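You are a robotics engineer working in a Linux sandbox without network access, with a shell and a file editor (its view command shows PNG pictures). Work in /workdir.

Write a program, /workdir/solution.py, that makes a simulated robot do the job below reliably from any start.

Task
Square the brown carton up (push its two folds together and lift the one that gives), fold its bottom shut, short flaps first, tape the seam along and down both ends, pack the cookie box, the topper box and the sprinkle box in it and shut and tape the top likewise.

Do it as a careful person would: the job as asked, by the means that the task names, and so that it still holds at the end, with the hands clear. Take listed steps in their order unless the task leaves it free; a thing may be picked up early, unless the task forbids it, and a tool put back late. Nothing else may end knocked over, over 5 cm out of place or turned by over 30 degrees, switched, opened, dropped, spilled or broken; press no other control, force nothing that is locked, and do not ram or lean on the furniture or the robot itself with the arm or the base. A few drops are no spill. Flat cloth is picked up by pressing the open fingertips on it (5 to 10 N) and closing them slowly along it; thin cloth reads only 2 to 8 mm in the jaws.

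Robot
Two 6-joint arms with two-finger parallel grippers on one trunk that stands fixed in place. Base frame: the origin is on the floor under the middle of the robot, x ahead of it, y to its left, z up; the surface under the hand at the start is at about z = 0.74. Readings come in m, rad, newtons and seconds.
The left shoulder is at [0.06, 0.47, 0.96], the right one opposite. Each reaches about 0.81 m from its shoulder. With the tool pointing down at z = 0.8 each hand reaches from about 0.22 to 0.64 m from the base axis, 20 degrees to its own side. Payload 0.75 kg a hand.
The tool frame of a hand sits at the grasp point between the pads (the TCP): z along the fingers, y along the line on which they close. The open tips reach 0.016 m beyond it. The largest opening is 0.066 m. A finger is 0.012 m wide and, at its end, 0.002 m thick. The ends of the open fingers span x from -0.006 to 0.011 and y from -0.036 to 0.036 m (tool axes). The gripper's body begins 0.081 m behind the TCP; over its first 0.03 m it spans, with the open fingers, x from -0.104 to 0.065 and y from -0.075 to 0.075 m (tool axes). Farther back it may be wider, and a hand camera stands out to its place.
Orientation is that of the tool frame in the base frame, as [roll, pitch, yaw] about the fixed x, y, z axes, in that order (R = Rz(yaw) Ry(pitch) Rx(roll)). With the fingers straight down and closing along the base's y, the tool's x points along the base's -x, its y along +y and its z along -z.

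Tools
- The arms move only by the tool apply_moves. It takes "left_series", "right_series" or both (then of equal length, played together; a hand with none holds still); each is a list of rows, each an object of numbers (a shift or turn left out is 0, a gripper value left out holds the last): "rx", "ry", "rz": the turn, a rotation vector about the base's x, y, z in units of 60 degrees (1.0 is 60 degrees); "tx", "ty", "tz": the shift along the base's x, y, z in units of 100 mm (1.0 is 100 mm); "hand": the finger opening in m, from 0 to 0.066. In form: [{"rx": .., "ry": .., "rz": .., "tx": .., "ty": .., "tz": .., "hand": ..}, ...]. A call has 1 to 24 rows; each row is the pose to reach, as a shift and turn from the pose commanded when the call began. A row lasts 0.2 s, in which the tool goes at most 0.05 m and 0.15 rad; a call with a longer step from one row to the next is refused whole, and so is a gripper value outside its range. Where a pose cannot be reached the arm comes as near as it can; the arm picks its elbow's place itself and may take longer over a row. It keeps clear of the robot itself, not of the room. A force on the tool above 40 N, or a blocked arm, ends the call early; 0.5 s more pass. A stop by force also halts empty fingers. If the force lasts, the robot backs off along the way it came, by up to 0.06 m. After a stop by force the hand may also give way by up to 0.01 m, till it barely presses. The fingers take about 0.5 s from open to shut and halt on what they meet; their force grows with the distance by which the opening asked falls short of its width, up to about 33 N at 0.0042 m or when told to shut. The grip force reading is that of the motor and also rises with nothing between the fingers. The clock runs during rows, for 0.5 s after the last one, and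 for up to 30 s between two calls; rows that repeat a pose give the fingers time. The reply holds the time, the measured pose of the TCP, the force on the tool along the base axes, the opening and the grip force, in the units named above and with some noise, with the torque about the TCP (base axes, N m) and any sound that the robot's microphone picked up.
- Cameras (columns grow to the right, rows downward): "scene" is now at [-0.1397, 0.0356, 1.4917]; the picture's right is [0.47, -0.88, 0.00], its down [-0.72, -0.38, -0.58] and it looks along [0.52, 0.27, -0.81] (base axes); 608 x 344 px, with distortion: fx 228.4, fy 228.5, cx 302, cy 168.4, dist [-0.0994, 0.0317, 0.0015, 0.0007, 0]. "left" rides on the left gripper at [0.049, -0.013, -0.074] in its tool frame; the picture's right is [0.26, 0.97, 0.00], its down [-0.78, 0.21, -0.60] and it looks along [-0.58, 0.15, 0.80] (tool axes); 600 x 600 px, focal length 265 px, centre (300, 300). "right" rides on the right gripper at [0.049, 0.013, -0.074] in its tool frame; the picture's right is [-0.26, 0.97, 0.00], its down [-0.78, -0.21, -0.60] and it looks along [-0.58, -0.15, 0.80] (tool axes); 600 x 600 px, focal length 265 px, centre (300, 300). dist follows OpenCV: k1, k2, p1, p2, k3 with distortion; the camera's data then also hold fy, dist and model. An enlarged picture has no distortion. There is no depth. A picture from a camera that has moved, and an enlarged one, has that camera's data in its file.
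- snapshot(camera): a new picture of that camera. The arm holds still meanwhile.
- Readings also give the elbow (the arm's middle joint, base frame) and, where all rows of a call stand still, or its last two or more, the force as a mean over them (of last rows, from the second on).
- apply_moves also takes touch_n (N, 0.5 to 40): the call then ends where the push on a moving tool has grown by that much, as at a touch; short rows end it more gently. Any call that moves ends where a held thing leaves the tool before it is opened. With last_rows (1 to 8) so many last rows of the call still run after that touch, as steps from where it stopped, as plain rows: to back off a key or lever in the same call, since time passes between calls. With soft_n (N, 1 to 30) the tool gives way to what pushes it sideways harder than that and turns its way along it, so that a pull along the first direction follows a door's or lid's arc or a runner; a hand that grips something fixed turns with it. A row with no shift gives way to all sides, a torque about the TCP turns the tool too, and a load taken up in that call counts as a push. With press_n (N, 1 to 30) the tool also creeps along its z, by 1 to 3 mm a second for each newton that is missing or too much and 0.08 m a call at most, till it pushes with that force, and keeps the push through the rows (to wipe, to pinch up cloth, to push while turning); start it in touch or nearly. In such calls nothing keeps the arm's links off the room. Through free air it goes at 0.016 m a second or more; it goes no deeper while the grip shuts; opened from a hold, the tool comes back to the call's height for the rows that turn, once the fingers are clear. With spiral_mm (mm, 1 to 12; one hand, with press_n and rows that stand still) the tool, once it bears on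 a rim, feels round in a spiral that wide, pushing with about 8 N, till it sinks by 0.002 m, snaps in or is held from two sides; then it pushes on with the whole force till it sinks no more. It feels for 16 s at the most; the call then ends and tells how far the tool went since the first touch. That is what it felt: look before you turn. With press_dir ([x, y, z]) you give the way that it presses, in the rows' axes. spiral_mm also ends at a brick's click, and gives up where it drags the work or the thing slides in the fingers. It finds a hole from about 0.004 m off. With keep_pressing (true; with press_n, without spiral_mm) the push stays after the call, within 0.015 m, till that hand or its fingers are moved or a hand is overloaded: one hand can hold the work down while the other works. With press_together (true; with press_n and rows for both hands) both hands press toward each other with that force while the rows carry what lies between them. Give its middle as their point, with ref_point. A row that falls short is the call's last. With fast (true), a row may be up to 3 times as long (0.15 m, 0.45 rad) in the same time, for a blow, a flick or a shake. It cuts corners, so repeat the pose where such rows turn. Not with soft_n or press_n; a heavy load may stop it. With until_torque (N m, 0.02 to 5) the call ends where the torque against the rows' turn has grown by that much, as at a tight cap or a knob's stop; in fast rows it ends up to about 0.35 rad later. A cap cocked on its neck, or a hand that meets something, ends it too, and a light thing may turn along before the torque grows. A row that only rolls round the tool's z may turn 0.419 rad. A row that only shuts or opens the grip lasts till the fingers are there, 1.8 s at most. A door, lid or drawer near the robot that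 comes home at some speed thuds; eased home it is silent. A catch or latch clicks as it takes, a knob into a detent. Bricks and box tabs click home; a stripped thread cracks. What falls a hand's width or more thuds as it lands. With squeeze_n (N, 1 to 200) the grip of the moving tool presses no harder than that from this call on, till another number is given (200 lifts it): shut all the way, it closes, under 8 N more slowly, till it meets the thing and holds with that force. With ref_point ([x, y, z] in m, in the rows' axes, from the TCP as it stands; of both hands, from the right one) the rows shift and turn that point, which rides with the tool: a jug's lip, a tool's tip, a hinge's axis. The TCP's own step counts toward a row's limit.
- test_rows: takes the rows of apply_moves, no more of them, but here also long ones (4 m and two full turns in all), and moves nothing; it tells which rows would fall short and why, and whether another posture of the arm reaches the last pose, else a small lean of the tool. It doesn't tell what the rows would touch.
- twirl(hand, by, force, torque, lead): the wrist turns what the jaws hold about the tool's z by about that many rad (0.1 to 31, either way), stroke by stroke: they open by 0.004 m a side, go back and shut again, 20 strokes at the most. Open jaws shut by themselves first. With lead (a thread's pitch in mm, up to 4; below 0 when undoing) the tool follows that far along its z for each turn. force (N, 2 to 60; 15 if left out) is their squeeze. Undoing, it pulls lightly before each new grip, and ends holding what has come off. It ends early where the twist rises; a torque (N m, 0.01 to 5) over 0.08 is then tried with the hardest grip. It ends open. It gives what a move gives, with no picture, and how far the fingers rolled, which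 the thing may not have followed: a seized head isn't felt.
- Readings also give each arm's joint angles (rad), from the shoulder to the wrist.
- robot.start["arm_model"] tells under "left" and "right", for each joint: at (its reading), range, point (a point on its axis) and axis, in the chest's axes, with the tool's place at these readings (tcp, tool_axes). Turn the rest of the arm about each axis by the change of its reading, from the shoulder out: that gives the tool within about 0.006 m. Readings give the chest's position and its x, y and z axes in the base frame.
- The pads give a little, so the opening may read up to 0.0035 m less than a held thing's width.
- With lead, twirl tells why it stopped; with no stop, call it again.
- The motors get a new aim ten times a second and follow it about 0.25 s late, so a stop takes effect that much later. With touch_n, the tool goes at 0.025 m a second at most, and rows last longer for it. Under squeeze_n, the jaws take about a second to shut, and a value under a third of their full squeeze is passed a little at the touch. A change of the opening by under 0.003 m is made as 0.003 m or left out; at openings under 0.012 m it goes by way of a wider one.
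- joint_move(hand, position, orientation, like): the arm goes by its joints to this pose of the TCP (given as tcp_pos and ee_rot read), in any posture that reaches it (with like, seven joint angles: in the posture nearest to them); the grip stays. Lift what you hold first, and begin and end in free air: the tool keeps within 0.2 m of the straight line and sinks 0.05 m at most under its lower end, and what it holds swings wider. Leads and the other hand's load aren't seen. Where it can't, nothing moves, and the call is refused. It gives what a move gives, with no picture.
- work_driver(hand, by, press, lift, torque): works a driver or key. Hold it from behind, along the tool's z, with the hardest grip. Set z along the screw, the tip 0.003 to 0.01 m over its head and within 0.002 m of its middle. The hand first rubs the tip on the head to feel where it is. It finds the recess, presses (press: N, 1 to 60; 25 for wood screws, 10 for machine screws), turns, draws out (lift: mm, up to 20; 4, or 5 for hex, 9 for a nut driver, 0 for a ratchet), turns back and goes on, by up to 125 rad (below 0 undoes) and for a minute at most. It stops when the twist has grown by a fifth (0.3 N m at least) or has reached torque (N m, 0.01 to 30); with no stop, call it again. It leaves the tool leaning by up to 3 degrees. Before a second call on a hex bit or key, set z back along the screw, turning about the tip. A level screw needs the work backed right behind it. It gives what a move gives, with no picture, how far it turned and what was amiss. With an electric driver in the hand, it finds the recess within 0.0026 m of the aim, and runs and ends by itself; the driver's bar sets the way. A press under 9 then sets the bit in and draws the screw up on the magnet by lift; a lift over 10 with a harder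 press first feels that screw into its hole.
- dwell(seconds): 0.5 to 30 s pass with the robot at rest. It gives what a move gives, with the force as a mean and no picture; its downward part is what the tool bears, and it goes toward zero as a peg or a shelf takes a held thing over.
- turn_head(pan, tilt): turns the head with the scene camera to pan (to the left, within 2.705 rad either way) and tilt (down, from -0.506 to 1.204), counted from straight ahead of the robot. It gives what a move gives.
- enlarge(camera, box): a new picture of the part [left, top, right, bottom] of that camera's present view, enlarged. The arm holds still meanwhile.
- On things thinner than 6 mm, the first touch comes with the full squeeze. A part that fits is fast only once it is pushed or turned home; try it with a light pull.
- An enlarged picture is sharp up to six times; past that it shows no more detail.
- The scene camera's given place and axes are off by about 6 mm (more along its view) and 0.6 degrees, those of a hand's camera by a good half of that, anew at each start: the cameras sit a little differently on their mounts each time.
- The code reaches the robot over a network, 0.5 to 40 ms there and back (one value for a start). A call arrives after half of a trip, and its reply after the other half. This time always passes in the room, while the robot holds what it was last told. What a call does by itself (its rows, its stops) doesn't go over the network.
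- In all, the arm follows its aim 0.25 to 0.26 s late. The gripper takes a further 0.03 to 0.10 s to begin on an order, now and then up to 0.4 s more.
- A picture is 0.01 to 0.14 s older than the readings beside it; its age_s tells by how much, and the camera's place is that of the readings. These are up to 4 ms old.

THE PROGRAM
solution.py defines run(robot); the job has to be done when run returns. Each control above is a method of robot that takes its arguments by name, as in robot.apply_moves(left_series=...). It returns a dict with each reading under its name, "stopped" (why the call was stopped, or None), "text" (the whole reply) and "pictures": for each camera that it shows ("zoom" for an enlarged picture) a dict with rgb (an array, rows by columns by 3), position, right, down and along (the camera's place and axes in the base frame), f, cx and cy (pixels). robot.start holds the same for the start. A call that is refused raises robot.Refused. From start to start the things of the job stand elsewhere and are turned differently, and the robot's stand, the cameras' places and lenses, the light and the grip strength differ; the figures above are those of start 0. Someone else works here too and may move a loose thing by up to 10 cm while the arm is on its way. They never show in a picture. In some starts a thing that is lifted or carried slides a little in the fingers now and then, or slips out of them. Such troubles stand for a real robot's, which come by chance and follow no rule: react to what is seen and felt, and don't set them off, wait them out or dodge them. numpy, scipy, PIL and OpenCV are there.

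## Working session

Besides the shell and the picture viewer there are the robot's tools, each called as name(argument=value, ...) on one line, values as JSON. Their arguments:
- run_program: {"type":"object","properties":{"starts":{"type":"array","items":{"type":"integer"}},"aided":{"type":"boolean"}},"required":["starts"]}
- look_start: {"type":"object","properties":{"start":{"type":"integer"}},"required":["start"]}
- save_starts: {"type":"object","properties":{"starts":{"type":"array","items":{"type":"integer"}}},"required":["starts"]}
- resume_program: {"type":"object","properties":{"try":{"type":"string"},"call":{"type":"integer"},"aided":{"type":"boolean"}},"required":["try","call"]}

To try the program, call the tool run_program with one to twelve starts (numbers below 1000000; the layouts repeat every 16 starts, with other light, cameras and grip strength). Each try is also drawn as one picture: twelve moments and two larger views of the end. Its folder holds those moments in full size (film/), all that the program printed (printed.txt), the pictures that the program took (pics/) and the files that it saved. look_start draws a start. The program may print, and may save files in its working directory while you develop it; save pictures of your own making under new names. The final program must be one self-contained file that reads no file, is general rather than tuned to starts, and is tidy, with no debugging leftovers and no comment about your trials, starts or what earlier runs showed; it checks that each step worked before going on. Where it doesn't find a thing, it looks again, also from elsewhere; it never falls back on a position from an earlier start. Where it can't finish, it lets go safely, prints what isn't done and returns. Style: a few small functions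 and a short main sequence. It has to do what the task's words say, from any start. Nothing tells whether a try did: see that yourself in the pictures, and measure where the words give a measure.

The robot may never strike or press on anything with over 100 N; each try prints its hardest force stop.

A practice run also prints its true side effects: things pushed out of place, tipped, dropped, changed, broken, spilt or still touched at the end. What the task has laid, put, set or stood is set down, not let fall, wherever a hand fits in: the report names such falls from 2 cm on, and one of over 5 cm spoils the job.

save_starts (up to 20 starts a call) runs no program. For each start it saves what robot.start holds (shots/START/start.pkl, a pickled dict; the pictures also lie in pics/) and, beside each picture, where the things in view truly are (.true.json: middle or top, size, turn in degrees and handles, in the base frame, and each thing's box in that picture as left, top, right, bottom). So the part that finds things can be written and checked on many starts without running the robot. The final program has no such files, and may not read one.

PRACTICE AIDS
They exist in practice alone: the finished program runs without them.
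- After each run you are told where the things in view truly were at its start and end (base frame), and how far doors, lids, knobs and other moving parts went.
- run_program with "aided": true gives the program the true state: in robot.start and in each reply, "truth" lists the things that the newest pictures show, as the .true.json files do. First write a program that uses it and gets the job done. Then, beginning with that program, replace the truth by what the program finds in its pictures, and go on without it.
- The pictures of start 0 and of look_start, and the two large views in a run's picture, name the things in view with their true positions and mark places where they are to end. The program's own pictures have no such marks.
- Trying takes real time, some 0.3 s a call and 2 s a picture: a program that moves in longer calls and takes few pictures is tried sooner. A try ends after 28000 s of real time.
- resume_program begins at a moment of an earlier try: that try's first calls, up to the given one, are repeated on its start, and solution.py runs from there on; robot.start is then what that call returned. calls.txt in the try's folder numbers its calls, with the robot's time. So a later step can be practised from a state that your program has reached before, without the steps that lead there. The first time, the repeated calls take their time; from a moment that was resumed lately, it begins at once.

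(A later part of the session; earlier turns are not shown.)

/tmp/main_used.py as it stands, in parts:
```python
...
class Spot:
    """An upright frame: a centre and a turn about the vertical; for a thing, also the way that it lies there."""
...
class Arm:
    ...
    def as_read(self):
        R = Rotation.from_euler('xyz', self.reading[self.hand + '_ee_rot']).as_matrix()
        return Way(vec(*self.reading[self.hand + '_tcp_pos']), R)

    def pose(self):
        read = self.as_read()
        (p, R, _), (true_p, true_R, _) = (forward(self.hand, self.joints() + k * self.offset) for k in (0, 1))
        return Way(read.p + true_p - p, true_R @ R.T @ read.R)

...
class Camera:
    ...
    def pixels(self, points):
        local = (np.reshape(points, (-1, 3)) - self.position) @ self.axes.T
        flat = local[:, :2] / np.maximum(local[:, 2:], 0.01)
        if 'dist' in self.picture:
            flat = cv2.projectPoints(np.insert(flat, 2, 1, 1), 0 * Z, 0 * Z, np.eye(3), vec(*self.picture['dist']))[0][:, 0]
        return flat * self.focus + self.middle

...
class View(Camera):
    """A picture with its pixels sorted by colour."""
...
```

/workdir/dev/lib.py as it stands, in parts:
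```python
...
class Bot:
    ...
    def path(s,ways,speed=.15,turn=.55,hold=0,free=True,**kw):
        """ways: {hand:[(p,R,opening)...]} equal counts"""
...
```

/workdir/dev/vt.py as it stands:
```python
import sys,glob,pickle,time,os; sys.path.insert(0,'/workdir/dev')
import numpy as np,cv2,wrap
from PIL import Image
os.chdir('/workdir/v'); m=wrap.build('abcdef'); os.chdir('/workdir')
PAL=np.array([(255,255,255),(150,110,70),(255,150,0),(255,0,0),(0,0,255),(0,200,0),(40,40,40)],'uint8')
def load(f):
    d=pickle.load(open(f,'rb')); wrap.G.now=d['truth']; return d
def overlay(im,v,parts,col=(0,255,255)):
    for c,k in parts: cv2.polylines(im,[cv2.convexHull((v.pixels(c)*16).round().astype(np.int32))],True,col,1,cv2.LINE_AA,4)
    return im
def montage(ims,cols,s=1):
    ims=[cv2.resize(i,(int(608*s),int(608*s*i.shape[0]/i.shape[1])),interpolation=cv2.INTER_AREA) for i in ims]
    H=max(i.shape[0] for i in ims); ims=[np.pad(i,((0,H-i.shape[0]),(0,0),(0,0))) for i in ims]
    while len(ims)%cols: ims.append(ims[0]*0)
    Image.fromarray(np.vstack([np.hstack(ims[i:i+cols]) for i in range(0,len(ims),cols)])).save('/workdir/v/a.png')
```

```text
truly, at the end (base frame, m): brown carton middle [0.453, -0.103, 0.79], turned 134.0 degrees; cookie box middle [0.475, -0.012, 0.766], turned 44.0 degrees; topper box middle [0.523, -0.063, 0.763], turned 42.0 degrees; small dropper bottle middle [0.308, -0.529, 0.773], turned -115.0 degrees; small dropper bottle middle [0.348, -0.571, 0.773], turned -90.0 degrees; small dropper bottle middle [0.308, -0.613, 0.773], turned -65.0 degrees; red tape gun middle [0.478, -0.304, 0.769], turned 19.0 degrees; small dropper bottle middle [0.348, -0.655, 0.773], turned -115.0 degrees; colour holder middle [0.418, -0.655, 0.753], turned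 -90.0 degrees; small dropper bottle middle [0.308, -0.697, 0.773], turned -90.0 degrees; brown carton front top flap middle [0.48, -0.076, 0.838], turned to 90.2 degrees (shut 90.0, open 0.0); small dropper bottle middle [0.348, -0.739, 0.773], turned -65.0 degrees; brown carton left top flap middle [0.561, -0.103, 0.834], turned to 90.8 degrees (shut 90.0, open 0.0)
truly, parts that move: brown carton back bottom flap turns from 90 (shut) to 0 (open) degrees: 0 at the start, -0.6 to 90.5 on the way, 90 at the end; brown carton left top flap turns from 90 (shut) to 0 (open) degrees: 0 at the start, 0 to 151 on the way, 90.8 at the end; brown carton back wall turns from 90 (shut) to 0 (open) degrees: 178 at the start, 45 to 178 on the way, 88.9 at the end; brown carton front top flap turns from 90 (shut) to 0 (open) degrees: 0 at the start, -93 to 90.4 on the way, 90.2 at the end; brown carton left wall turns from 90 (shut) to 0 (open) degrees: 2 at the start, 2 to 135 on the way, 91.1 at the end; brown carton front bottom flap turns from 90 (shut) to 0 (open) degrees: 0 at the start, -0.8 to 90.5 on the way, 90 at the end; brown carton left bottom flap turns from 90 (shut) to 0 (open) degrees: 0 at the start, -1.8 to 155.3 on the way, 89.7 at the end; brown carton back top flap turns from 90 (shut) to 0 (open) degrees: 0 at the start, -80.8 to 90.3 on the way, 90.3 at the end
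stop before end call 385 rt 2545

start 57: the program ran to its end; ended at 640 s after 377 calls; force stops 0; side effects: none; picture: runs/073_start57/film.png
truly, at the start (base frame, m): brown carton middle [0.403, 0.156, 0.742], turned -79.0 degrees; cookie box middle [0.357, 0.359, 0.759], turned -105.0 degrees; brown carton inside top [0.362, 0.148, 0.818], turned -79.0 degrees; topper box middle [0.617, 0.263, 0.757], turned 78.0 degrees; sprinkle box middle [0.537, -0.158, 0.758], turned 6.0 degrees; brown carton back bottom flap middle [0.347, -0.008, 0.751], turned to 0.0 degrees (shut 90.0, open 0.0); brown carton back wall middle [0.432, 0.009, 0.751], turned to 178.0 degrees (shut 90.0, open 0.0); brown carton left wall middle [0.397, 0.19, 0.748], turned to 2.0 degrees (shut 90.0, open 0.0); brown carton left top flap middle [0.477, 0.206, 0.748], turned to 0.0 degrees (shut 90.0, open 0.0); brown carton front bottom flap middle [0.319, 0.139, 0.742], turned to 0.0 degrees (shut 90.0, open 0.0); brown carton left bottom flap middle [0.316, 0.175, 0.748], turned to 0.0 degrees (shut 90.0, open 0.0); brown carton front top flap middle [0.488, 0.172, 0.742], turned to 0.0 degrees (shut 90.0, open 0.0); brown carton back top flap middle [0.517, 0.025, 0.751], turned to 0.0 degrees (shut 90.0, open 0.0); red tape gun middle [0.456, -0.324, 0.769], turned 4.0 degrees
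truly, at the end (base frame, m): brown carton middle [0.44, -0.092, 0.79], turned 132.0 degrees; cookie box middle [0.465, 0.003, 0.766], turned -139.0 degrees; brown carton inside top [0.496, -0.04, 0.748], turned 132.0 degrees; topper box middle [0.515, -0.048, 0.763], turned 42.0 degrees; small dropper bottle middle [0.358, -0.529, 0.773], turned -115.0 degrees; red tape gun middle [0.459, -0.335, 0.769], turned 3.0 degrees; small dropper bottle middle [0.398, -0.571, 0.773], turned -90.0 degrees; small dropper bottle middle [0.358, -0.613, 0.773], turned -65.0 degrees; small dropper bottle middle [0.398, -0.655, 0.773], turned -115.0 degrees; small dropper bottle middle [0.358, -0.697, 0.773], turned -90.0 degrees; colour holder middle [0.468, -0.655, 0.753], turned -90.0 degrees; brown carton front top flap middle [0.468, -0.066, 0.839], turned to 88.5 degrees (shut 90.0, open 0.0); brown carton left top flap middle [0.546, -0.094, 0.833], turned to 91.4 degrees (shut 90.0, open 0.0); small dropper bottle middle [0.398, -0.739, 0.773], turned -65.0 degrees
truly, parts that move: brown carton back bottom flap turns from 90 (shut) to 0 (open) degrees: 0 at the start, 0 to 90.5 on the way, 90 at the end; brown carton back wall turns from 90 (shut) to 0 (open) degrees: 178 at the start, 45 to 178 on the way, 89.9 at the end; brown carton left wall turns from 90 (shut) to 0 (open) degrees: 2 at the start, 2 to 135 on the way, 90.1 at the end; brown carton left top flap turns from 90 (shut) to 0 (open) degrees: 0 at the start, 0 to 152 on the way, 91.4 at the end; brown carton front bottom flap turns from 90 (shut) to 0 (open) degrees: 0 at the start, -0.6 to 90.5 on the way, 90 at the end; brown carton left bottom flap turns from 90 (shut) to 0 (open) degrees: 0 at the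 start, -0.9 to 155.6 on the way, 89.7 at the end; brown carton front top flap turns from 90 (shut) to 0 (open) degrees: 0 at the start, -92.9 to 90.3 on the way, 88.5 at the end; brown carton back top flap turns from 90 (shut) to 0 (open) degrees: 0 at the start, -80.9 to 90.3 on the way, 88.5 at the end
stop before end call 377 rt 2401

start 58: the program ran to its end; ended at 685 s after 385 calls; force stops 0; side effects: none; picture: runs/073_start58/film.png
truly, at the start (base frame, m): brown carton middle [0.392, 0.167, 0.742], turned 1.0 degrees; cookie box middle [0.548, 0.383, 0.759], turned -126.0 degrees; brown carton inside top [0.392, 0.125, 0.818], turned 1.0 degrees; topper box middle [0.391, 0.394, 0.757], turned -60.0 degrees; sprinkle box middle [0.55, -0.141, 0.758], turned 77.0 degrees; brown carton left bottom flap middle [0.357, 0.084, 0.748], turned to 0.0 degrees (shut 90.0, open 0.0); brown carton front bottom flap middle [0.392, 0.081, 0.742], turned to 0.1 degrees (shut 90.0, open 0.0); brown carton left wall middle [0.357, 0.167, 0.748], turned to 2.0 degrees (shut 90.0, open 0.0); brown carton left top flap middle [0.356, 0.249, 0.748], turned to 0.0 degrees (shut 90.0, open 0.0); brown carton front top flap middle [0.391, 0.253, 0.742], turned to 0.0 degrees (shut 90.0, open 0.0); brown carton back bottom flap middle [0.542, 0.082, 0.751], turned to 0.0 degrees (shut 90.0, open 0.0); brown carton back top flap middle [0.541, 0.255, 0.751], turned to 0.0 degrees (shut 90.0, open 0.0); brown carton back wall middle [0.542, 0.168, 0.751], turned to 178.0 degrees (shut 90.0, open 0.0); red tape gun middle [0.445, -0.319, 0.769], turned 0.0 degrees
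truly, at the end (base frame, m): brown carton middle [0.45, -0.101, 0.79], turned 133.0 degrees; cookie box middle [0.474, -0.013, 0.766], turned 45.0 degrees; topper box middle [0.525, -0.063, 0.763], turned -138.0 degrees; small dropper bottle middle [0.358, -0.529, 0.773], turned -115.0 degrees; red tape gun middle [0.452, -0.331, 0.769], turned 1.0 degrees; small dropper bottle middle [0.398, -0.571, 0.773], turned -90.0 degrees; small dropper bottle middle [0.358, -0.613, 0.773], turned -65.0 degrees; small dropper bottle middle [0.398, -0.655, 0.773], turned -115.0 degrees; small dropper bottle middle [0.358, -0.697, 0.773], turned -90.0 degrees; colour holder middle [0.468, -0.655, 0.753], turned -90.0 degrees; brown carton front top flap middle [0.478, -0.076, 0.838], turned to 90.2 degrees (shut 90.0, open 0.0); small dropper bottle middle [0.398, -0.739, 0.773], turned -65.0 degrees; brown carton left top flap middle [0.558, -0.104, 0.834], turned to 90.6 degrees (shut 90.0, open 0.0)
truly, parts that move: brown carton left bottom flap turns from 90 (shut) to 0 (open) degrees: 0 at the start, -1.9 to 155.5 on the way, 89.7 at the end; brown carton front bottom flap turns from 90 (shut) to 0 (open) degrees: 0.1 at the start, -1.1 to 90.5 on the way, 90 at the end; brown carton left wall turns from 90 (shut) to 0 (open) degrees: 2 at the start, 2 to 135 on the way, 91 at the end; brown carton left top flap turns from 90 (shut) to 0 (open) degrees: 0 at the start, 0 to 150.6 on the way, 90.6 at the end; brown carton front top flap turns from 90 (shut) to 0 (open) degrees: 0 at the start, -92.4 to 90.5 on the way, 90.2 at the end; brown carton back bottom flap turns from 90 (shut) to 0 (open) degrees: 0 at the start, 0 to 90.5 on the way, 90 at the end; brown carton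 back top flap turns from 90 (shut) to 0 (open) degrees: 0 at the start, -80.3 to 90.3 on the way, 90.3 at the end; brown carton back wall turns from 90 (shut) to 0 (open) degrees: 178 at the start, 45 to 178 on the way, 89 at the end
stop before end call 385 rt 2360

start 60: the program ran to its end; ended at 685 s after 392 calls; force stops 0; side effects: none; picture: runs/073_start60/film.png
truly, at the start (base frame, m): brown carton middle [0.479, 0.144, 0.742], turned -118.0 degrees; cookie box middle [0.378, 0.411, 0.759], turned -59.0 degrees; brown carton inside top [0.441, 0.164, 0.818], turned -118.0 degrees; topper box middle [0.621, 0.362, 0.757], turned -39.0 degrees; sprinkle box middle [0.548, -0.12, 0.758], turned 45.0 degrees; brown carton back bottom flap middle [0.333, 0.051, 0.751], turned to 0.0 degrees (shut 90.0, open 0.0); brown carton back wall middle [0.409, 0.011, 0.751], turned to 178.0 degrees (shut 90.0, open 0.0); brown carton back top flap middle [0.486, -0.028, 0.751], turned to 0.0 degrees (shut 90.0, open 0.0); brown carton front bottom flap middle [0.402, 0.184, 0.742], turned to 0.0 degrees (shut 90.0, open 0.0); brown carton left bottom flap middle [0.422, 0.214, 0.748], turned to 0.0 degrees (shut 90.0, open 0.0); brown carton left wall middle [0.495, 0.175, 0.748], turned to 2.0 degrees (shut 90.0, open 0.0); brown carton front top flap middle [0.555, 0.104, 0.742], turned to 0.0 degrees (shut 90.0, open 0.0); brown carton left top flap middle [0.568, 0.137, 0.748], turned to 0.0 degrees (shut 90.0, open 0.0); red tape gun middle [0.438, -0.314, 0.769], turned 18.0 degrees
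truly, at the end (base frame, m): brown carton middle [0.444, -0.103, 0.79], turned 134.0 degrees; cookie box middle [0.472, -0.014, 0.766], turned -137.0 degrees; topper box middle [0.526, -0.06, 0.763], turned -137.0 degrees; small dropper bottle middle [0.358, -0.529, 0.773], turned -115.0 degrees; red tape gun middle [0.441, -0.323, 0.769], turned 15.0 degrees; small dropper bottle middle [0.398, -0.571, 0.773], turned -90.0 degrees; small dropper bottle middle [0.358, -0.613, 0.773], turned -65.0 degrees; small dropper bottle middle [0.398, -0.655, 0.773], turned -115.0 degrees; small dropper bottle middle [0.358, -0.697, 0.773], turned -90.0 degrees; colour holder middle [0.468, -0.655, 0.753], turned -90.0 degrees; brown carton front top flap middle [0.471, -0.076, 0.838], turned to 90.0 degrees (shut 90.0, open 0.0); small dropper bottle middle [0.398, -0.739, 0.773], turned -65.0 degrees; brown carton left top flap middle [0.55, -0.103, 0.834], turned to 90.5 degrees (shut 90.0, open 0.0)
truly, parts that move: brown carton back bottom flap turns from 90 (shut) to 0 (open) degrees: 0 at the start, 0 to 90.6 on the way, 90 at the end; brown carton back wall turns from 90 (shut) to 0 (open) degrees: 178 at the start, 45 to 178 on the way, 89.9 at the end; brown carton back top flap turns from 90 (shut) to 0 (open) degrees: 0 at the start, -80.5 to 90.3 on the way, 90.1 at the end; brown carton front bottom flap turns from 90 (shut) to 0 (open) degrees: 0 at the start, -1.2 to 90.5 on the way, 90 at the end; brown carton left bottom flap turns from 90 (shut) to 0 (open) degrees: 0 at the start, -0.9 to 155.6 on the way, 89.7 at the end; brown carton left wall turns from 90 (shut) to 0 (open) degrees: 2 at the start, 2 to 135 on the way, 90.1 at the end; brown carton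 front top flap turns from 90 (shut) to 0 (open) degrees: 0 at the start, -90.1 to 90.4 on the way, 90 at the end; brown carton left top flap turns from 90 (shut) to 0 (open) degrees: 0 at the start, -1.2 to 150.8 on the way, 90.5 at the end
stop before end call 392 rt 2423

start 61: the program ran to its end; ended at 961 s after 509 calls; force stops 0; side effects: none; picture: runs/073_start61/film.png
truly, at the start (base frame, m): brown carton middle [0.324, 0.243, 0.742], turned -80.0 degrees; cookie box middle [0.449, 0.414, 0.759], turned 170.0 degrees; brown carton inside top [0.282, 0.236, 0.818], turned -80.0 degrees; topper box middle [0.596, 0.278, 0.757], turned 12.0 degrees; sprinkle box middle [0.572, -0.066, 0.758], turned -8.0 degrees; brown carton back bottom flap middle [0.265, 0.08, 0.751], turned to 0.0 degrees (shut 90.0, open 0.0); brown carton back wall middle [0.35, 0.096, 0.751], turned to 178.0 degrees (shut 90.0, open 0.0); brown carton back top flap middle [0.435, 0.111, 0.751], turned to 0.0 degrees (shut 90.0, open 0.0); brown carton front bottom flap middle [0.239, 0.228, 0.742], turned to 0.0 degrees (shut 90.0, open 0.0); red tape gun middle [0.412, -0.208, 0.769], turned 0.0 degrees; brown carton left bottom flap middle [0.236, 0.263, 0.748], turned to 0.0 degrees (shut 90.0, open 0.0); brown carton left wall middle [0.317, 0.278, 0.748], turned to 2.0 degrees (shut 90.0, open 0.0); brown carton front top flap middle [0.409, 0.258, 0.742], turned to 0.0 degrees (shut 90.0, open 0.0); brown carton left top flap middle [0.399, 0.292, 0.748], turned to 0.0 degrees (shut 90.0, open 0.0)
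truly, at the end (base frame, m): brown carton middle [0.447, -0.067, 0.79], turned 137.0 degrees; topper box middle [0.523, -0.024, 0.763], turned -134.0 degrees; sprinkle box middle [0.47, 0.014, 0.803], turned 43.0 degrees; small dropper bottle middle [0.308, -0.429, 0.773], turned -115.0 degrees; small dropper bottle middle [0.348, -0.471, 0.773], turned -90.0 degrees; small dropper bottle middle [0.308, -0.513, 0.773], turned -65.0 degrees; small dropper bottle middle [0.348, -0.555, 0.773], turned -115.0 degrees; small dropper bottle middle [0.308, -0.597, 0.773], turned -90.0 degrees; colour holder middle [0.418, -0.555, 0.753], turned -90.0 degrees; small dropper bottle middle [0.348, -0.639, 0.773], turned -65.0 degrees; small dropper bottle middle [0.308, -0.681, 0.773], turned -115.0 degrees; red tape gun middle [0.616, -0.26, 0.789], turned 140.0 degrees; brown carton front top flap middle [0.467, -0.046, 0.862], turned to 51.4 degrees (shut 90.0, open 0.0); striped tea towel middle [0.607, -0.546, 0.767], its own corners [[0.62, -0.404, 0.766], [0.542, -0.546, 0.745], [0.688, -0.648, 0.747], [0.677, -0.562, 0.745]], 20% lying open; brown carton right wall middle [0.419, 0.064, 0.79], turned to 91.4 degrees (shut 90.0, open 0.0); towel tray middle [0.593, -0.555, 0.752], turned -90.0 degrees
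truly, parts that move: brown carton back bottom flap turns from 90 (shut) to 0 (open) degrees: 0 at the start, -0.3 to 90.5 on the way, 90 at the end; brown carton back wall turns from 90 (shut) to 0 (open) degrees: 178 at the start, 45 to 178 on the way, 88.6 at the end; brown carton back top flap turns from 90 (shut) to 0 (open) degrees: 0 at the start, -80.7 to 90.3 on the way, 52.4 at the end; brown carton front bottom flap turns from 90 (shut) to 0 (open) degrees: 0 at the start, -0.6 to 90.5 on the way, 90 at the end; brown carton left bottom flap turns from 90 (shut) to 0 (open) degrees: 0 at the start, -1.4 to 155.2 on the way, 89.7 at the end; brown carton left wall turns from 90 (shut) to 0 (open) degrees: 2 at the start, 2 to 135 on the way, 91.4 at the end; brown carton front top flap turns from 90 (shut) to 0 (open) degrees: 0 at the start, -92.9 to 90.4 on the way, 51.4 at the end; brown carton left top flap turns from 90 (shut) to 0 (open) degrees: 0 at the start, 0 to 150.9 on the way, 90.6 at the end
Trouble: stopped in row 4 (right hand): the held thing left the tool; the commanded pose is now the measured o
Trouble: the gun is nowhere to be seen
Trouble: the gun is nowhere to be seen
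Trouble: the gun is nowhere to be seen
Trouble: the gun is nowhere to be seen
FAILED tape2 Trouble('gave up') ['g:13'] rt 3577

start 63: the program ran to its end; ended at 674 s after 382 calls; force stops 0; side effects: none; picture: runs/073_start63/film.png
truly, at the start (base frame, m): brown carton middle [0.443, 0.106, 0.742], turned -83.0 degrees; cookie box middle [0.398, 0.35, 0.759], turned 34.0 degrees; brown carton inside top [0.402, 0.101, 0.818], turned -83.0 degrees; topper box middle [0.6, 0.415, 0.757], turned 54.0 degrees; sprinkle box middle [0.66, -0.223, 0.758], turned 99.0 degrees; brown carton back bottom flap middle [0.376, -0.053, 0.751], turned to 0.0 degrees (shut 90.0, open 0.0); brown carton back wall middle [0.462, -0.043, 0.751], turned to 178.0 degrees (shut 90.0, open 0.0); brown carton front bottom flap middle [0.358, 0.095, 0.742], turned to 0.0 degrees (shut 90.0, open 0.0); brown carton left bottom flap middle [0.357, 0.131, 0.748], turned to 0.0 degrees (shut 90.0, open 0.0); brown carton back top flap middle [0.548, -0.032, 0.751], turned to 0.0 degrees (shut 90.0, open 0.0); brown carton left wall middle [0.439, 0.141, 0.748], turned to 2.0 degrees (shut 90.0, open 0.0); brown carton front top flap middle [0.529, 0.117, 0.742], turned to 0.0 degrees (shut 90.0, open 0.0); red tape gun middle [0.451, -0.331, 0.769], turned 11.0 degrees; brown carton left top flap middle [0.521, 0.151, 0.748], turned to 0.0 degrees (shut 90.0, open 0.0)
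truly, at the end (base frame, m): brown carton middle [0.439, -0.097, 0.79], turned 132.0 degrees; cookie box middle [0.468, -0.005, 0.766], turned -138.0 degrees; topper box middle [0.514, -0.059, 0.763], turned -139.0 degrees; small dropper bottle middle [0.358, -0.529, 0.773], turned -115.0 degrees; small dropper bottle middle [0.398, -0.571, 0.773], turned -90.0 degrees; red tape gun middle [0.463, -0.335, 0.769], turned 10.0 degrees; small dropper bottle middle [0.358, -0.613, 0.773], turned -65.0 degrees; small dropper bottle middle [0.398, -0.655, 0.773], turned -115.0 degrees; small dropper bottle middle [0.358, -0.697, 0.773], turned -90.0 degrees; colour holder middle [0.468, -0.655, 0.753], turned -90.0 degrees; brown carton front top flap middle [0.467, -0.071, 0.838], turned to 90.2 degrees (shut 90.0, open 0.0); small dropper bottle middle [0.398, -0.739, 0.773], turned -65.0 degrees; brown carton left top flap middle [0.547, -0.1, 0.834], turned to 90.2 degrees (shut 90.0, open 0.0)
truly, parts that move: brown carton back bottom flap turns from 90 (shut) to 0 (open) degrees: 0 at the start, 0 to 90.5 on the way, 90 at the end; brown carton back wall turns from 90 (shut) to 0 (open) degrees: 178 at the start, 45 to 178 on the way, 88.6 at the end; brown carton front bottom flap turns from 90 (shut) to 0 (open) degrees: 0 at the start, -1 to 90.5 on the way, 90 at the end; brown carton left bottom flap turns from 90 (shut) to 0 (open) degrees: 0 at the start, -1.5 to 155.3 on the way, 89.7 at the end; brown carton back top flap turns from 90 (shut) to 0 (open) degrees: 0 at the start, -81.3 to 90.3 on the way, 89.9 at the end; brown carton left wall turns from 90 (shut) to 0 (open) degrees: 2 at the start, 2 to 135 on the way, 91.4 at the end; brown carton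 front top flap turns from 90 (shut) to 0 (open) degrees: 0 at the start, -91.6 to 90.4 on the way, 90.2 at the end; brown carton left top flap turns from 90 (shut) to 0 (open) degrees: 0 at the start, 0 to 150.1 on the way, 90.2 at the end
stop before end call 382 rt 2300
```

```bash
cd /workdir; for r in runs/073_*; do echo "== ${r:5}"; grep -h "^Trouble\|^Not done\|leant\|displaced" $r/log.txt | sed "s/None {'the//" | cut -c1-110 | uniq -c | head -12; grep -h "tape@\| tape " $r/log.txt | grep "see" | python -c "
import sys,re
L=[[int(x) for x in re.findall(r'-?\d+',l.split('tape')[1])] for l in sys.stdin]
print(' | '.join('%d,%d,%d'%tuple(min(x) for x in L[i:i+3]) for i in range(0,len(L)-2,3)))"; done
```

```text
== 073_start13
      1 Not done: the tape does not look whole on the far end
-2,16,17 | 5,16,15 | -5,16,11 | -5,16,10 | -3,16,11 | -4,16,11
== 073_start24
      2 Trouble: a hand does not reach its place
9,15,6 | 11,15,1 | 11,15,12
== 073_start39
9,14,12 | 11,0,12 | 11,14,12
== 073_start46
11,15,12 | 13,15,11
== 073_start48
11,16,16 | 13,16,11
== 073_start50
10,14,8 | 13,15,12
== 073_start52
      1 displaced
11,15,13 | 11,15,11
== 073_start57
10,16,12 | 11,16,10
== 073_start58
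11,15,8 | 11,16,10
== 073_start60
      1 displaced
12,16,10 | 12,16,10
== 073_start61
      1 Not done: the tape does not look whole on the far end
      1 Trouble: stopped in row 4 (right hand): the held thing left the tool; the commanded pose is now the measured o
      4 Trouble: the gun is nowhere to be seen
-2,16,18 | -2,16,17 | 0,16,17 | -2,16,17
== 073_start63
11,16,8 | 11,16,10
```

```bash
cd /workdir; awk '/== tape /,/== gun/' runs/073_start61/log.txt | grep -v "bear \[-\?[0-9]* 62\|cut \[" | cut -c1-175 | head -75
```

```text
== tape call 96 t=190 rt=550
 see[97] carton bottom shut [383 22] -33 skew1 fl-0,0 q0.99 err[0 -1]-0.4
[97 190s] bottom shut: Bb90 Bt2 Bw88 fb90 lb94 lw92 rb94 rw92 c=[382 23 864] y-33 t0 l[0 2 -1]w60 
[105 201s] gun gripped: Bb90 Bt1 Bw88 fb90 lb94 lw92 rb94 rw92 c=[384 23 864] y-32 t0 l[7 4 -1]w60 r[2 -1 1]w27 
[106 204s] reared: Bb90 Bt1 Bw88 fb90 lb94 lw92 rb94 rw92 c=[384 22 864] y-32 t0 l[7 4 -1]w60 r[-1 2 -1]w22 
 see[113] roller err[-6 -4] -1 2 q0.76
[113] sighted [85 62 -35] true[76 -38 59] cant[-3 -2] lag[1 2 -1] sh[0 0 -2]-45 Tq0.59 w21.8 c[3 0 0]0 g[-49 -2 -9] 
[119] bear [125 2 -52] true[126 0 1] cant[-1 -2] lag[2 1 -4] sh[9 -8 -2]+0 Tq-0.70 w22.0 c[3 -1 0]0 rip g[-49 -2 -8] 
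[120] bear [125 30 -52] true[125 -5 21] cant[0 0] lag[3 2 2] sh[7 -8 -2]+1 Tq-0.76 w22.3 c[3 -1 0]0 rip g[-49 0 -6] 
[121] far top [119 102 -49] true[85 -1 99] cant[3 0] lag[34 -3 -7] sh[4 -8 -2]+2 Tq-0.17 w22.4 c[3 0 0]0 rip g[-49 0 -5] 
 see[127] roller err[2 -4] 1 2 q0.69
[127] sighted [85 62 0] true[80 1 61] cant[0 -3] lag[2 0 -3] sh[4 -8 3]+0 Tq0.21 w21.8 c[2 0 0]0 g[-48 0 -8] 
[130] far edge [119 62 0] true[110 -2 60] cant[0 0] lag[4 -1 0] sh[2 -7 2]-0 Tq0.43 w21.8 c[2 0 0]0 rip g[-49 -2 -6] 
[140] near top [-125 62 8] true[-110 -7 39] cant[0 1] lag[8 1 3] sh[2 -7 2]-2 Tq0.44 w21.8 c[-21 12 18]0 g[-50 -4 -5] 
 see[143] roller err[5 -3] 1 -0 q0.81
[143] sighted [-90 80 86] true[-84 -8 69] cant[4 0] lag[-1 2 6] sh[2 -7 0]-2 Tq0.38 w21.8 c[0 0 0]0 g[-49 -1 -6] 
[150] bear [-125 36 86] true[-124 7 30] cant[3 0] lag[-1 -1 -2] sh[-3 6 0]+0 Tq0.61 w21.8 c[0 0 0]0 rip g[-50 -2 -6] 
[152] near edge [-125 46 86] true[-124 2 31] cant[3 1] lag[0 4 8] sh[-2 6 0]-1 Tq0.60 w21.8 c[0 0 0]0 g[-49 -2 -5] 
[154] near edge [-125 56 86] true[-124 0 40] cant[2 1] lag[-1 2 9] sh[-2 6 0]-1 Tq0.57 w22.0 c[0 0 0]0 rip g[-50 -2 -5] 
[156] near edge [-125 66 86] true[-123 2 53] cant[2 1] lag[-2 1 5] sh[-2 6 0]-1 Tq0.41 w22.0 c[0 0 0]0 g[-50 -1 -5] 
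[158] bear [-125 36 86] true[-124 -2 23] cant[1 1] lag[-2 3 6] sh[-2 6 0]-1 Tq0.61 w21.8 c[1 -1 0]0 rip g[-50 -2 -4] 
[159] bear [-125 4 86] true[-125 3 0] cant[1 7] lag[1 0 -3] sh[0 6 0]+3 Tq0.51 w21.8 c[1 -1 0]0 rip g[-49 -2 -3] 
  !! 161 None {'heard': 'snap'}
 see[170] carton bottom shut [386 20] -32 skew1 fl0,0 q0.98 err[1 -1]-0.5
[170 305s] bottom shut: Bw88 lb93 lw92 c=[385 22 864] y-32 t0 
 see[174] tape@right [-2 1 2 3]
 see[174] tape@right [17 16 16 16 16 16 16 16 16 16 16 16 16 17 17 16 16 16 16 16 16 16 16 16]
 see[174] tape@right [18 18 18 18]
 see[175] carton bottom shut [387 20] -32 skew2 fl-0,-0 q0.99 err[1 -1]-0.7
[175 312s] bottom shut: Bw88 lb93 lw92 c=[385 22 864] y-32 t0 
 see[178] gun [423 -226]-5 q0.93 err[6 -3]-1.2
[184 327s] gun gripped: Bb90 Bt-2 Bw88 fb90 ft4 lb93 lw92 rb94 c=[384 16 864] y-32 t0 l[5 -1 -1]w60 r[1 -1 1]w27 
[185 330s] reared: Bb90 Bt-2 Bw88 fb90 ft4 lb93 lw92 rb94 rw92 c=[384 16 864] y-32 t0 l[5 -1 -1]w60 r[-3 1 0]w22 
 see[192] roller err[-7 -5] -1 -2 q0.76
[192] sighted [85 62 -35] true[80 -42 58] cant[0 1] lag[0 2 -1] sh[0 0 -7]-45 Tq0.64 w21.8 c[0 1 0]-0 g[-53 -2 -5] 
[198] bear [125 2 -52] true[127 5 0] cant[1 0] lag[1 1 -4] sh[1 6 -7]+0 Tq-0.73 w21.8 c[-1 1 0]-0 rip g[-53 -1 -5] 
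[199] bear [125 30 -52] true[125 4 24] cant[2 1] lag[1 1 -1] sh[1 6 -7]+1 Tq-0.69 w22.0 c[-1 1 0]-0 rip g[-53 -1 -5] 
  !! 200 None {'heard': 'rip, rip'}
[200] far top [119 102 -49] true[83 18 99] cant[3 -1] lag[35 -5 -6] sh[-1 6 -7]+1 Tq-0.19 w22.1 c[-1 1 0]-0 rip, rip g[-51 -1 -7] 
  !! 202 None {'heard': 'snap'}
 see[210] carton bottom shut [386 16] -32 skew2 fl0,0 q0.98
[210 374s] bottom shut: lb93 lw92 
 see[214] tape@right [-2 0 1 3]
 see[214] tape@right [17 16 16 16 16 16 16 16 16 16 16 16 16 16 17 16 16 16 16 16 16 16 16 17]
 see[214] tape@right [18 18 17 18]
 see[215] carton bottom shut [387 16] -32 skew1 fl0,0 q0.98
[215 381s] bottom shut: lb93 lw92 
 see[218] gun [423 -224]-5 q0.93 err[5 -3]-0.5
[224 396s] gun gripped: Bb90 Bt-2 Bw88 fb90 ft4 lb93 lw92 rb94 c=[385 12 864] y-32 t0 l[5 0 -1]w60 r[0 -1 0]w23 
[225 400s] reared: Bb90 Bt-2 Bw88 fb90 ft4 lb93 lw92 rb94 rw92 c=[385 12 864] y-32 t0 l[5 0 -1]w60 r[-1 0 0]w22 
 see[232] roller err[-6 -6] -1 -2 q0.76
[232] sighted [85 62 -35] true[81 -41 59] cant[0 0] lag[0 1 -1] sh[0 0 -7]-45 Tq0.55 w21.8 c[2 0 0]0 g[-54 -2 -6] 
[238] bear [125 2 -52] true[126 2 -1] cant[1 1] lag[1 2 -2] sh[3 6 -7]+0 Tq-0.72 w21.8 c[2 0 0]0 rip g[-54 -2 -5] 
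[239] bear [125 30 -52] true[125 5 24] cant[1 1] lag[1 1 -1] sh[2 6 -7]+2 Tq-0.76 w22.0 c[2 0 0]0 g[-54 -1 -5] 
  !! 240 None {'heard': 'rip, rip'}
[240] far top [119 102 -49] true[80 19 100] cant[2 -2] lag[37 -6 -6] sh[1 6 -7]+1 Tq-0.17 w22.0 c[2 0 0]0 rip, rip g[-51 -2 -9] 
  !! 242 None {'heard': 'snap'}
 see[250] carton bottom shut [386 12] -32 skew2 fl-0,-0 q0.98
[250 443s] bottom shut: lb93 lw92 
 see[254] tape@right [0 2 3 4]
 see[254] tape@right [17 16 16 16 16 16 16 16 17 16 16 16 16 16 16 16 16 16 16 16 16 17 17 16]
 see[254] tape@right [18 18 17 17]
 see[255] carton bottom shut [387 12] -32 skew1 fl0,0 q0.98
[255 450s] bottom shut: lb93 lw92 
 see[258] gun [421 -225]-5 q0.94 err[6 -2]-0.9
[264 466s] gun gripped: Bb90 Bt-2 Bw88 fb90 ft4 lb93 lw92 rb94 c=[386 7 864] y-32 t0 l[6 0 -1]w60 r[-1 -1 0]w23 
[265 468s] reared: Bb90 Bt-2 Bw88 fb90 ft5 lb93 lw92 rb94 rw92 c=[386 7 864] y-32 t0 l[6 1 -1]w60 r[0 0 2]w22 
 see[272] roller err[-4 -6] -2 -3 q0.76
[272] sighted [85 62 -35] true[79 -42 58] cant[1 1] lag[1 1 -1] sh[0 0 -7]-45 Tq0.58 w21.8 c[2 0 0]0 g[-55 -3 -4] 
[278] bear [125 2 -52] true[126 5 -2] cant[1 1] lag[1 0 -1] sh[4 7 -7]+0 Tq-0.69 w21.8 c[2 0 0]0 g[-54 -1 -5] 
[279] bear [125 30 -52] true[125 1 17] cant[1 2] lag[2 3 3] sh[2 7 -7]+0 Tq-0.74 w22.3 c[2 0 0]0 rip g[-54 1 -5] 
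[280] far top [119 102 -49] true[83 19 97] cant[3 -1] lag[35 -5 -4] sh[0 7 -7]+3 Tq-0.18 w22.0 c[2 0 0]0 rip g[-53 -1 -7] 
  !! 282 None {'heard': 'snap'}
 see[290] carton bottom shut [390 9] -32 skew1 fl0,0 q0.98
[290 512s] bottom shut: lb93 lw92 
```

```bash
cd /workdir; awk '/== tape2/,/== gun2/' runs/073_start13/log.txt | grep -v "bear \[-\?[0-9]* 62\|cut \[\|near edge\|bear \[-125" | cut -c1-175 | head -60
```

```text
== tape2 call 337 t=630 rt=2093
 see[338] carton top shut [504 -12] -44 skew-0 fl0,0 q0.94 err[2 0]-0.4
[338 630s] top shut: Bb90 Bt89 Bw89 fb90 ft90 lb90 lt91 lw91 rb90 rt90 rw91 c=[502 -12 790] y-44 t0 l[-1 0 -1]w60 
[346 642s] gun gripped: Bb90 Bt89 Bw89 fb90 ft90 lb90 lt91 rb90 rt90 rw91 c=[502 -12 790] y-44 t0 l[0 2 -1]w60 r[1 0 0]w23 
[347 645s] reared: Bb90 Bt89 Bw89 fb90 ft90 lb90 lt91 rb90 rt90 rw91 c=[502 -12 790] y-44 t0 l[0 2 -1]w60 r[-2 2 1]w22 
 see[355] roller err[-4 -7] -2 -3 q0.80
[355] sighted [85 62 -35] true[83 -48 58] cant[0 2] lag[-1 1 -1] sh[0 0 -9]-45 Tq0.62 w21.8 c[2 0 0]0 g[-55 -2 -4] 
  !! 361 None {'heard': 'rip, snap, rip'}
[361] bear [125 2 -52] true[127 5 2] cant[2 1] lag[1 0 -6] sh[4 8 -9]+0 Tq-0.63 w21.8 c[2 0 0]0 rip, snap g[-53 -1 -4] 
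  !! 362 None {'heard': 'snap, rip, snap, rip'}
[362] bear [125 30 -52] true[125 0 12] cant[2 2] lag[4 5 6] sh[3 8 -9]-0 Tq-0.68 w22.4 c[2 0 0]0 snap, rip g[-53 2 -4] 
  !! 363 None {'heard': 'rip, snap'}
[363] far top [119 102 -49] true[80 12 88] cant[3 1] lag[39 1 1] sh[-1 8 -9]+5 Tq-0.17 w22.7 c[2 2 0]1 rip, snap g[-53 3 -5] 
 see[369] roller err[2 -4] -1 1 q0.64
[369] sighted [85 62 0] true[77 13 61] cant[-1 -2] lag[1 0 -3] sh[-1 8 -2]+0 Tq0.22 w21.8 c[2 0 0]0 g[-54 0 -7] 
[372] far edge [119 62 0] true[109 1 60] cant[0 0] lag[4 -2 0] sh[3 -5 -3]+3 Tq0.49 w21.8 c[2 0 0]0 rip g[-54 -1 -6] 
[382] near top [-125 62 8] true[-127 -10 38] cant[0 2] lag[-2 10 22] sh[3 -5 -2]-1 Tq0.19 w21.8 c[2 0 0]0 g[-55 -4 -7] 
  !! 384 None {'heard': 'snap'}
 see[385] roller err[9 -3] 1 -0 q0.78
[385] sighted [-90 80 86] true[-90 2 76] cant[4 -1] lag[0 -3 0] sh[3 -5 0]-1 Tq0.30 w21.8 c[0 -1 0]1 snap g[-54 -2 -7] 
  !! 401 None {'heard': 'snap, rip'}
  !! 406 None {'heard': 'snap'}
 see[415] carton top shut [508 -15] -42 skew-0 fl-0,-0 q0.94
[415 750s] top shut: rw91 
 see[419] tape@right [-5 -2 -1 0]
 see[419] tape@right [16 17 16 16 16 16 16 16 16 16 16 16 16 17 17 16 16 16 16 16 17 17 17 17]
 see[419] tape@right [11 11 11 11]
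 see[420] carton top shut [507 -15] -42 skew-0 fl0,-0 q0.94
[420 756s] top shut: rw91 
 see[423] gun [419 -226]-5 q0.93 err[5 -3]-0.5
[429 772s] gun gripped: Bb90 Bt90 Bw89 fb90 ft90 lb90 lt91 rb90 rt90 rw91 c=[508 -15 790] y-42 t0 l[2 0 -1]w60 r[2 0 1]w23 
[430 775s] reared: Bb90 Bt90 Bw89 fb90 ft90 lb90 lt91 rb90 rt90 rw91 c=[508 -15 790] y-42 t0 l[3 0 -1]w60 r[-2 2 0]w22 
 see[439] roller err[-7 -6] -1 2 q0.79
[439] sighted [85 62 -35] true[76 -34 57] cant[-2 -2] lag[1 0 -1] sh[0 0 -9]-45 Tq0.61 w22.1 c[1 0 0]-0 g[-52 -2 -9] 
  ?? 441 right limit [ 0.166  1.204  0.863 -1.033 -0.814  1.763] [ 0.751 -0.228  0.869]
[445] bear [125 2 -52] true[126 4 -2] cant[-1 -2] lag[2 -1 -4] sh[6 -4 -9]+0 Tq-0.66 w22.1 c[1 0 0]-0 g[-51 0 -7] 
  !! 446 None {'heard': 'snap, rip'}
[446] bear [125 30 -52] true[124 1 8] cant[-1 -1] lag[6 4 7] sh[4 -4 -9]-1 Tq-0.74 w23.0 c[1 0 0]-0 snap, rip g[-50 4 -8] 
  !! 447 None {'heard': 'rip, rip'}
[447] far top [119 102 -49] true[63 16 87] cant[2 -2] lag[49 -3 2] sh[-2 -4 -9]+4 Tq-0.20 w22.1 c[1 0 0]-0 rip, rip g[-48 1 -10] 
  !! 449 None {'heard': 'snap'}
 see[457] carton top shut [511 -18] -42 skew0 fl0,0 q0.94
[457 822s] top shut: rw91 
 see[461] tape@right [-5 -1 0 0]
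 see[461] tape@right [17 16 16 16 16 16 16 16 17 17 16 16 17 17 16 17 17 16 16 16 17 17 17 17]
 see[461] tape@right [11 10 10 11]
 see[462] carton top shut [510 -18] -42 skew-0 fl0,-0 q0.94
[462 828s] top shut: rw91 
 see[465] gun [422 -226]-4 q0.93 err[5 -3]-0.3
[471 844s] gun gripped: Bb90 Bt90 Bw89 fb90 ft90 lb90 lt91 rb90 rt90 rw91 c=[510 -18 790] y-42 t0 l[6 -3 -1]w60 r[2 0 0]w23 
[472 847s] reared: Bb90 Bt90 Bw89 fb90 ft90 lb90 lt91 rb90 rt90 rw91 c=[510 -18 790] y-42 t0 l[6 -3 -1]w60 r[0 -1 2]w22 
 see[480] roller err[-3 -5] -2 -2 q0.80
[480] sighted [85 62 -35] true[80 -44 59] cant[1 1] lag[1 1 -1] sh[0 0 -9]-45 Tq0.55 w21.8 c[1 0 0]-0 g[-55 -1 -5] 
  ?? 482 right limit [ 0.179  1.235  0.797 -1.054 -0.788  1.8  ] [ 0.755 -0.219  0.869]
  ?? 483 right limit [ 0.183  1.226  0.817 -1.041 -0.79   1.784] [ 0.753 -0.217  0.869]
[486] bear [125 2 -52] true[126 7 -1] cant[2 0] lag[3 -2 -5] sh[3 5 -9]+0 Tq-0.58 w22.4 c[1 0 0]-0 g[-54 0 -4] 
  !! 487 None {'heard': 'rip, snap, rip'}
[487] bear [125 30 -52] true[124 2 12] cant[1 1] lag[4 3 4] sh[1 5 -9]-2 Tq-0.79 w23.0 c[1 0 0]-0 rip, snap g[-53 4 -4] 
[488] far top [119 102 -49] true[69 18 87] cant[3 0] lag[47 -3 2] sh[-4 5 -9]+3 Tq-0.16 w22.7 c[1 0 0]-0 rip g[-52 3 -6] 
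  !! 490 None {'heard': 'snap'}
```

```bash
cd /workdir; cat > /tmp/q.py <<'E'
import sys; sys.path.insert(0,'/workdir/dev')
from vt import *
ims=[]
for f in sys.argv[1:]:
    r,n=f.split(':'); d=load(glob.glob(f'runs/{r}/see/{int(n):03d}_*.pkl')[0]); v=m.View(d['pic'],d['mount']['right']); im=d['pic']['rgb'].copy()
    c=m.Spot(*d['at']['carton'])
    a=m.Arm('right',d['read']); a.offset=d['off']['right']; read,true=a.as_read(),a.pose(); R=true.R@read.R.T; p=d['pic']
    v=m.View({**p,'position':true.p+R@(p['position']-read.p),**{k:R@p[k] for k in('right','down','along')}},d['mount']['right'])
    for z in (.016,.037):
        for y in (-.06,-.038,-.016,.016,.038,.06): cv2.circle(im,tuple(map(int,v.pixels(c.at(m.END,y,z))[0])),2,(0,255,255),-1)
    ims.append(im)
montage(ims,3,.8)
E
python /tmp/q.py 073_start61:174 073_start61:294 073_start13:419 073_start13:$(grep "tape@" runs/073_start13/log.txt | head -1 | sed 's/.*see\[\([0-9]*\).*/\1/') 073_start13:$(grep "tape@" runs/073_start13/log.txt | sed -n 4p | sed 's/.*see\[\([0-9]*\).*/\1/') 073_start57:$(grep "tape@" runs/073_start57/log.txt | head -1 | sed 's/.*see\[\([0-9]*\).*/\1/')
```

```text
Traceback (most recent call last):
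  File "/tmp/q.py", line 5, in <module>
    r,n=f.split(':'); d=load(glob.glob(f'runs/{r}/see/{int(n):03d}_*.pkl')[0]); v=m.View(d['pic'],d['mount']['right']); im=d['pic']['rgb'].copy()
                             ~~~~~~~~~~~~~~~~~~~~~~~~~~~~~~~~~~~~~~~~~~~~~^^^
IndexError: list index out of range
```

View /workdir/v/a.png

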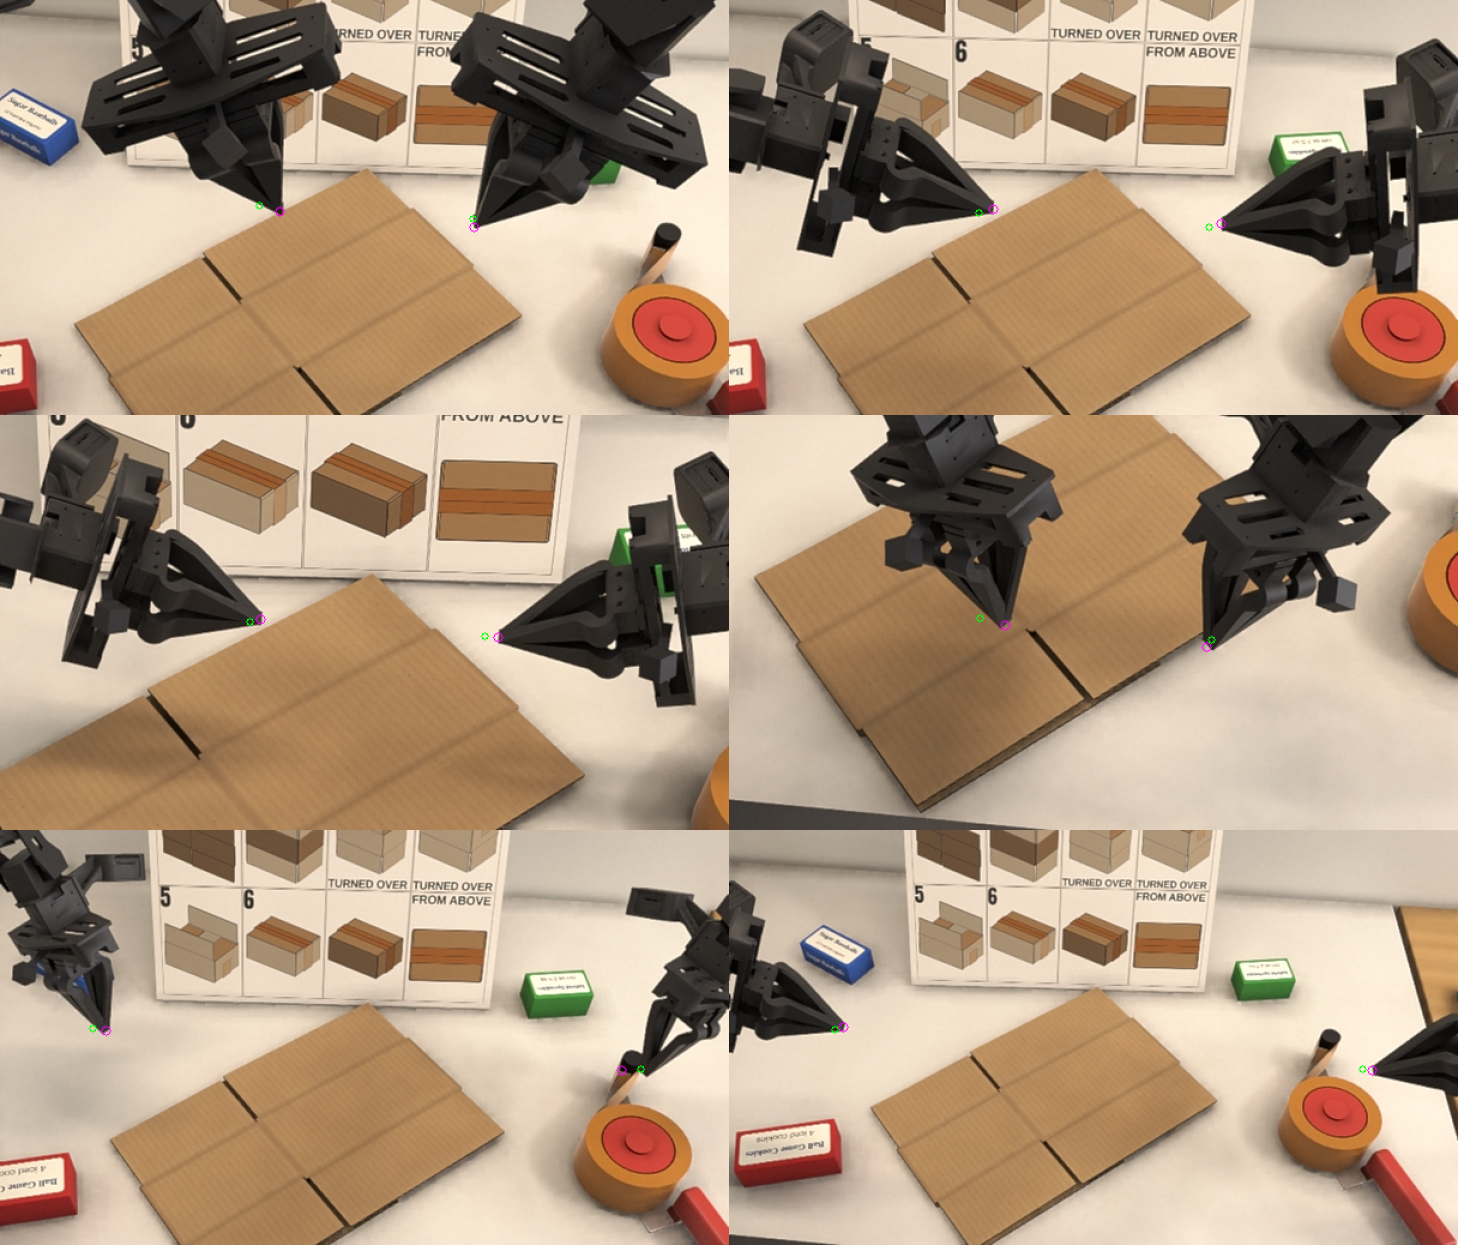

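```bash
cd /workdir; sed -i "s/{int(n):03d}_\*.pkl/{int(n)-1:03d}_*.pkl/" /tmp/q.py; n() { grep "tape@" runs/073_start$1/log.txt | sed -n $2p | sed 's/.*see\[\([0-9]*\).*/\1/'; }; python /tmp/q.py 073_start61:174 073_start61:294 073_start13:419 073_start13:$(n 13 1) 073_start13:$(n 13 4) 073_start57:$(n 57 1)
```

```text
(no output)
```

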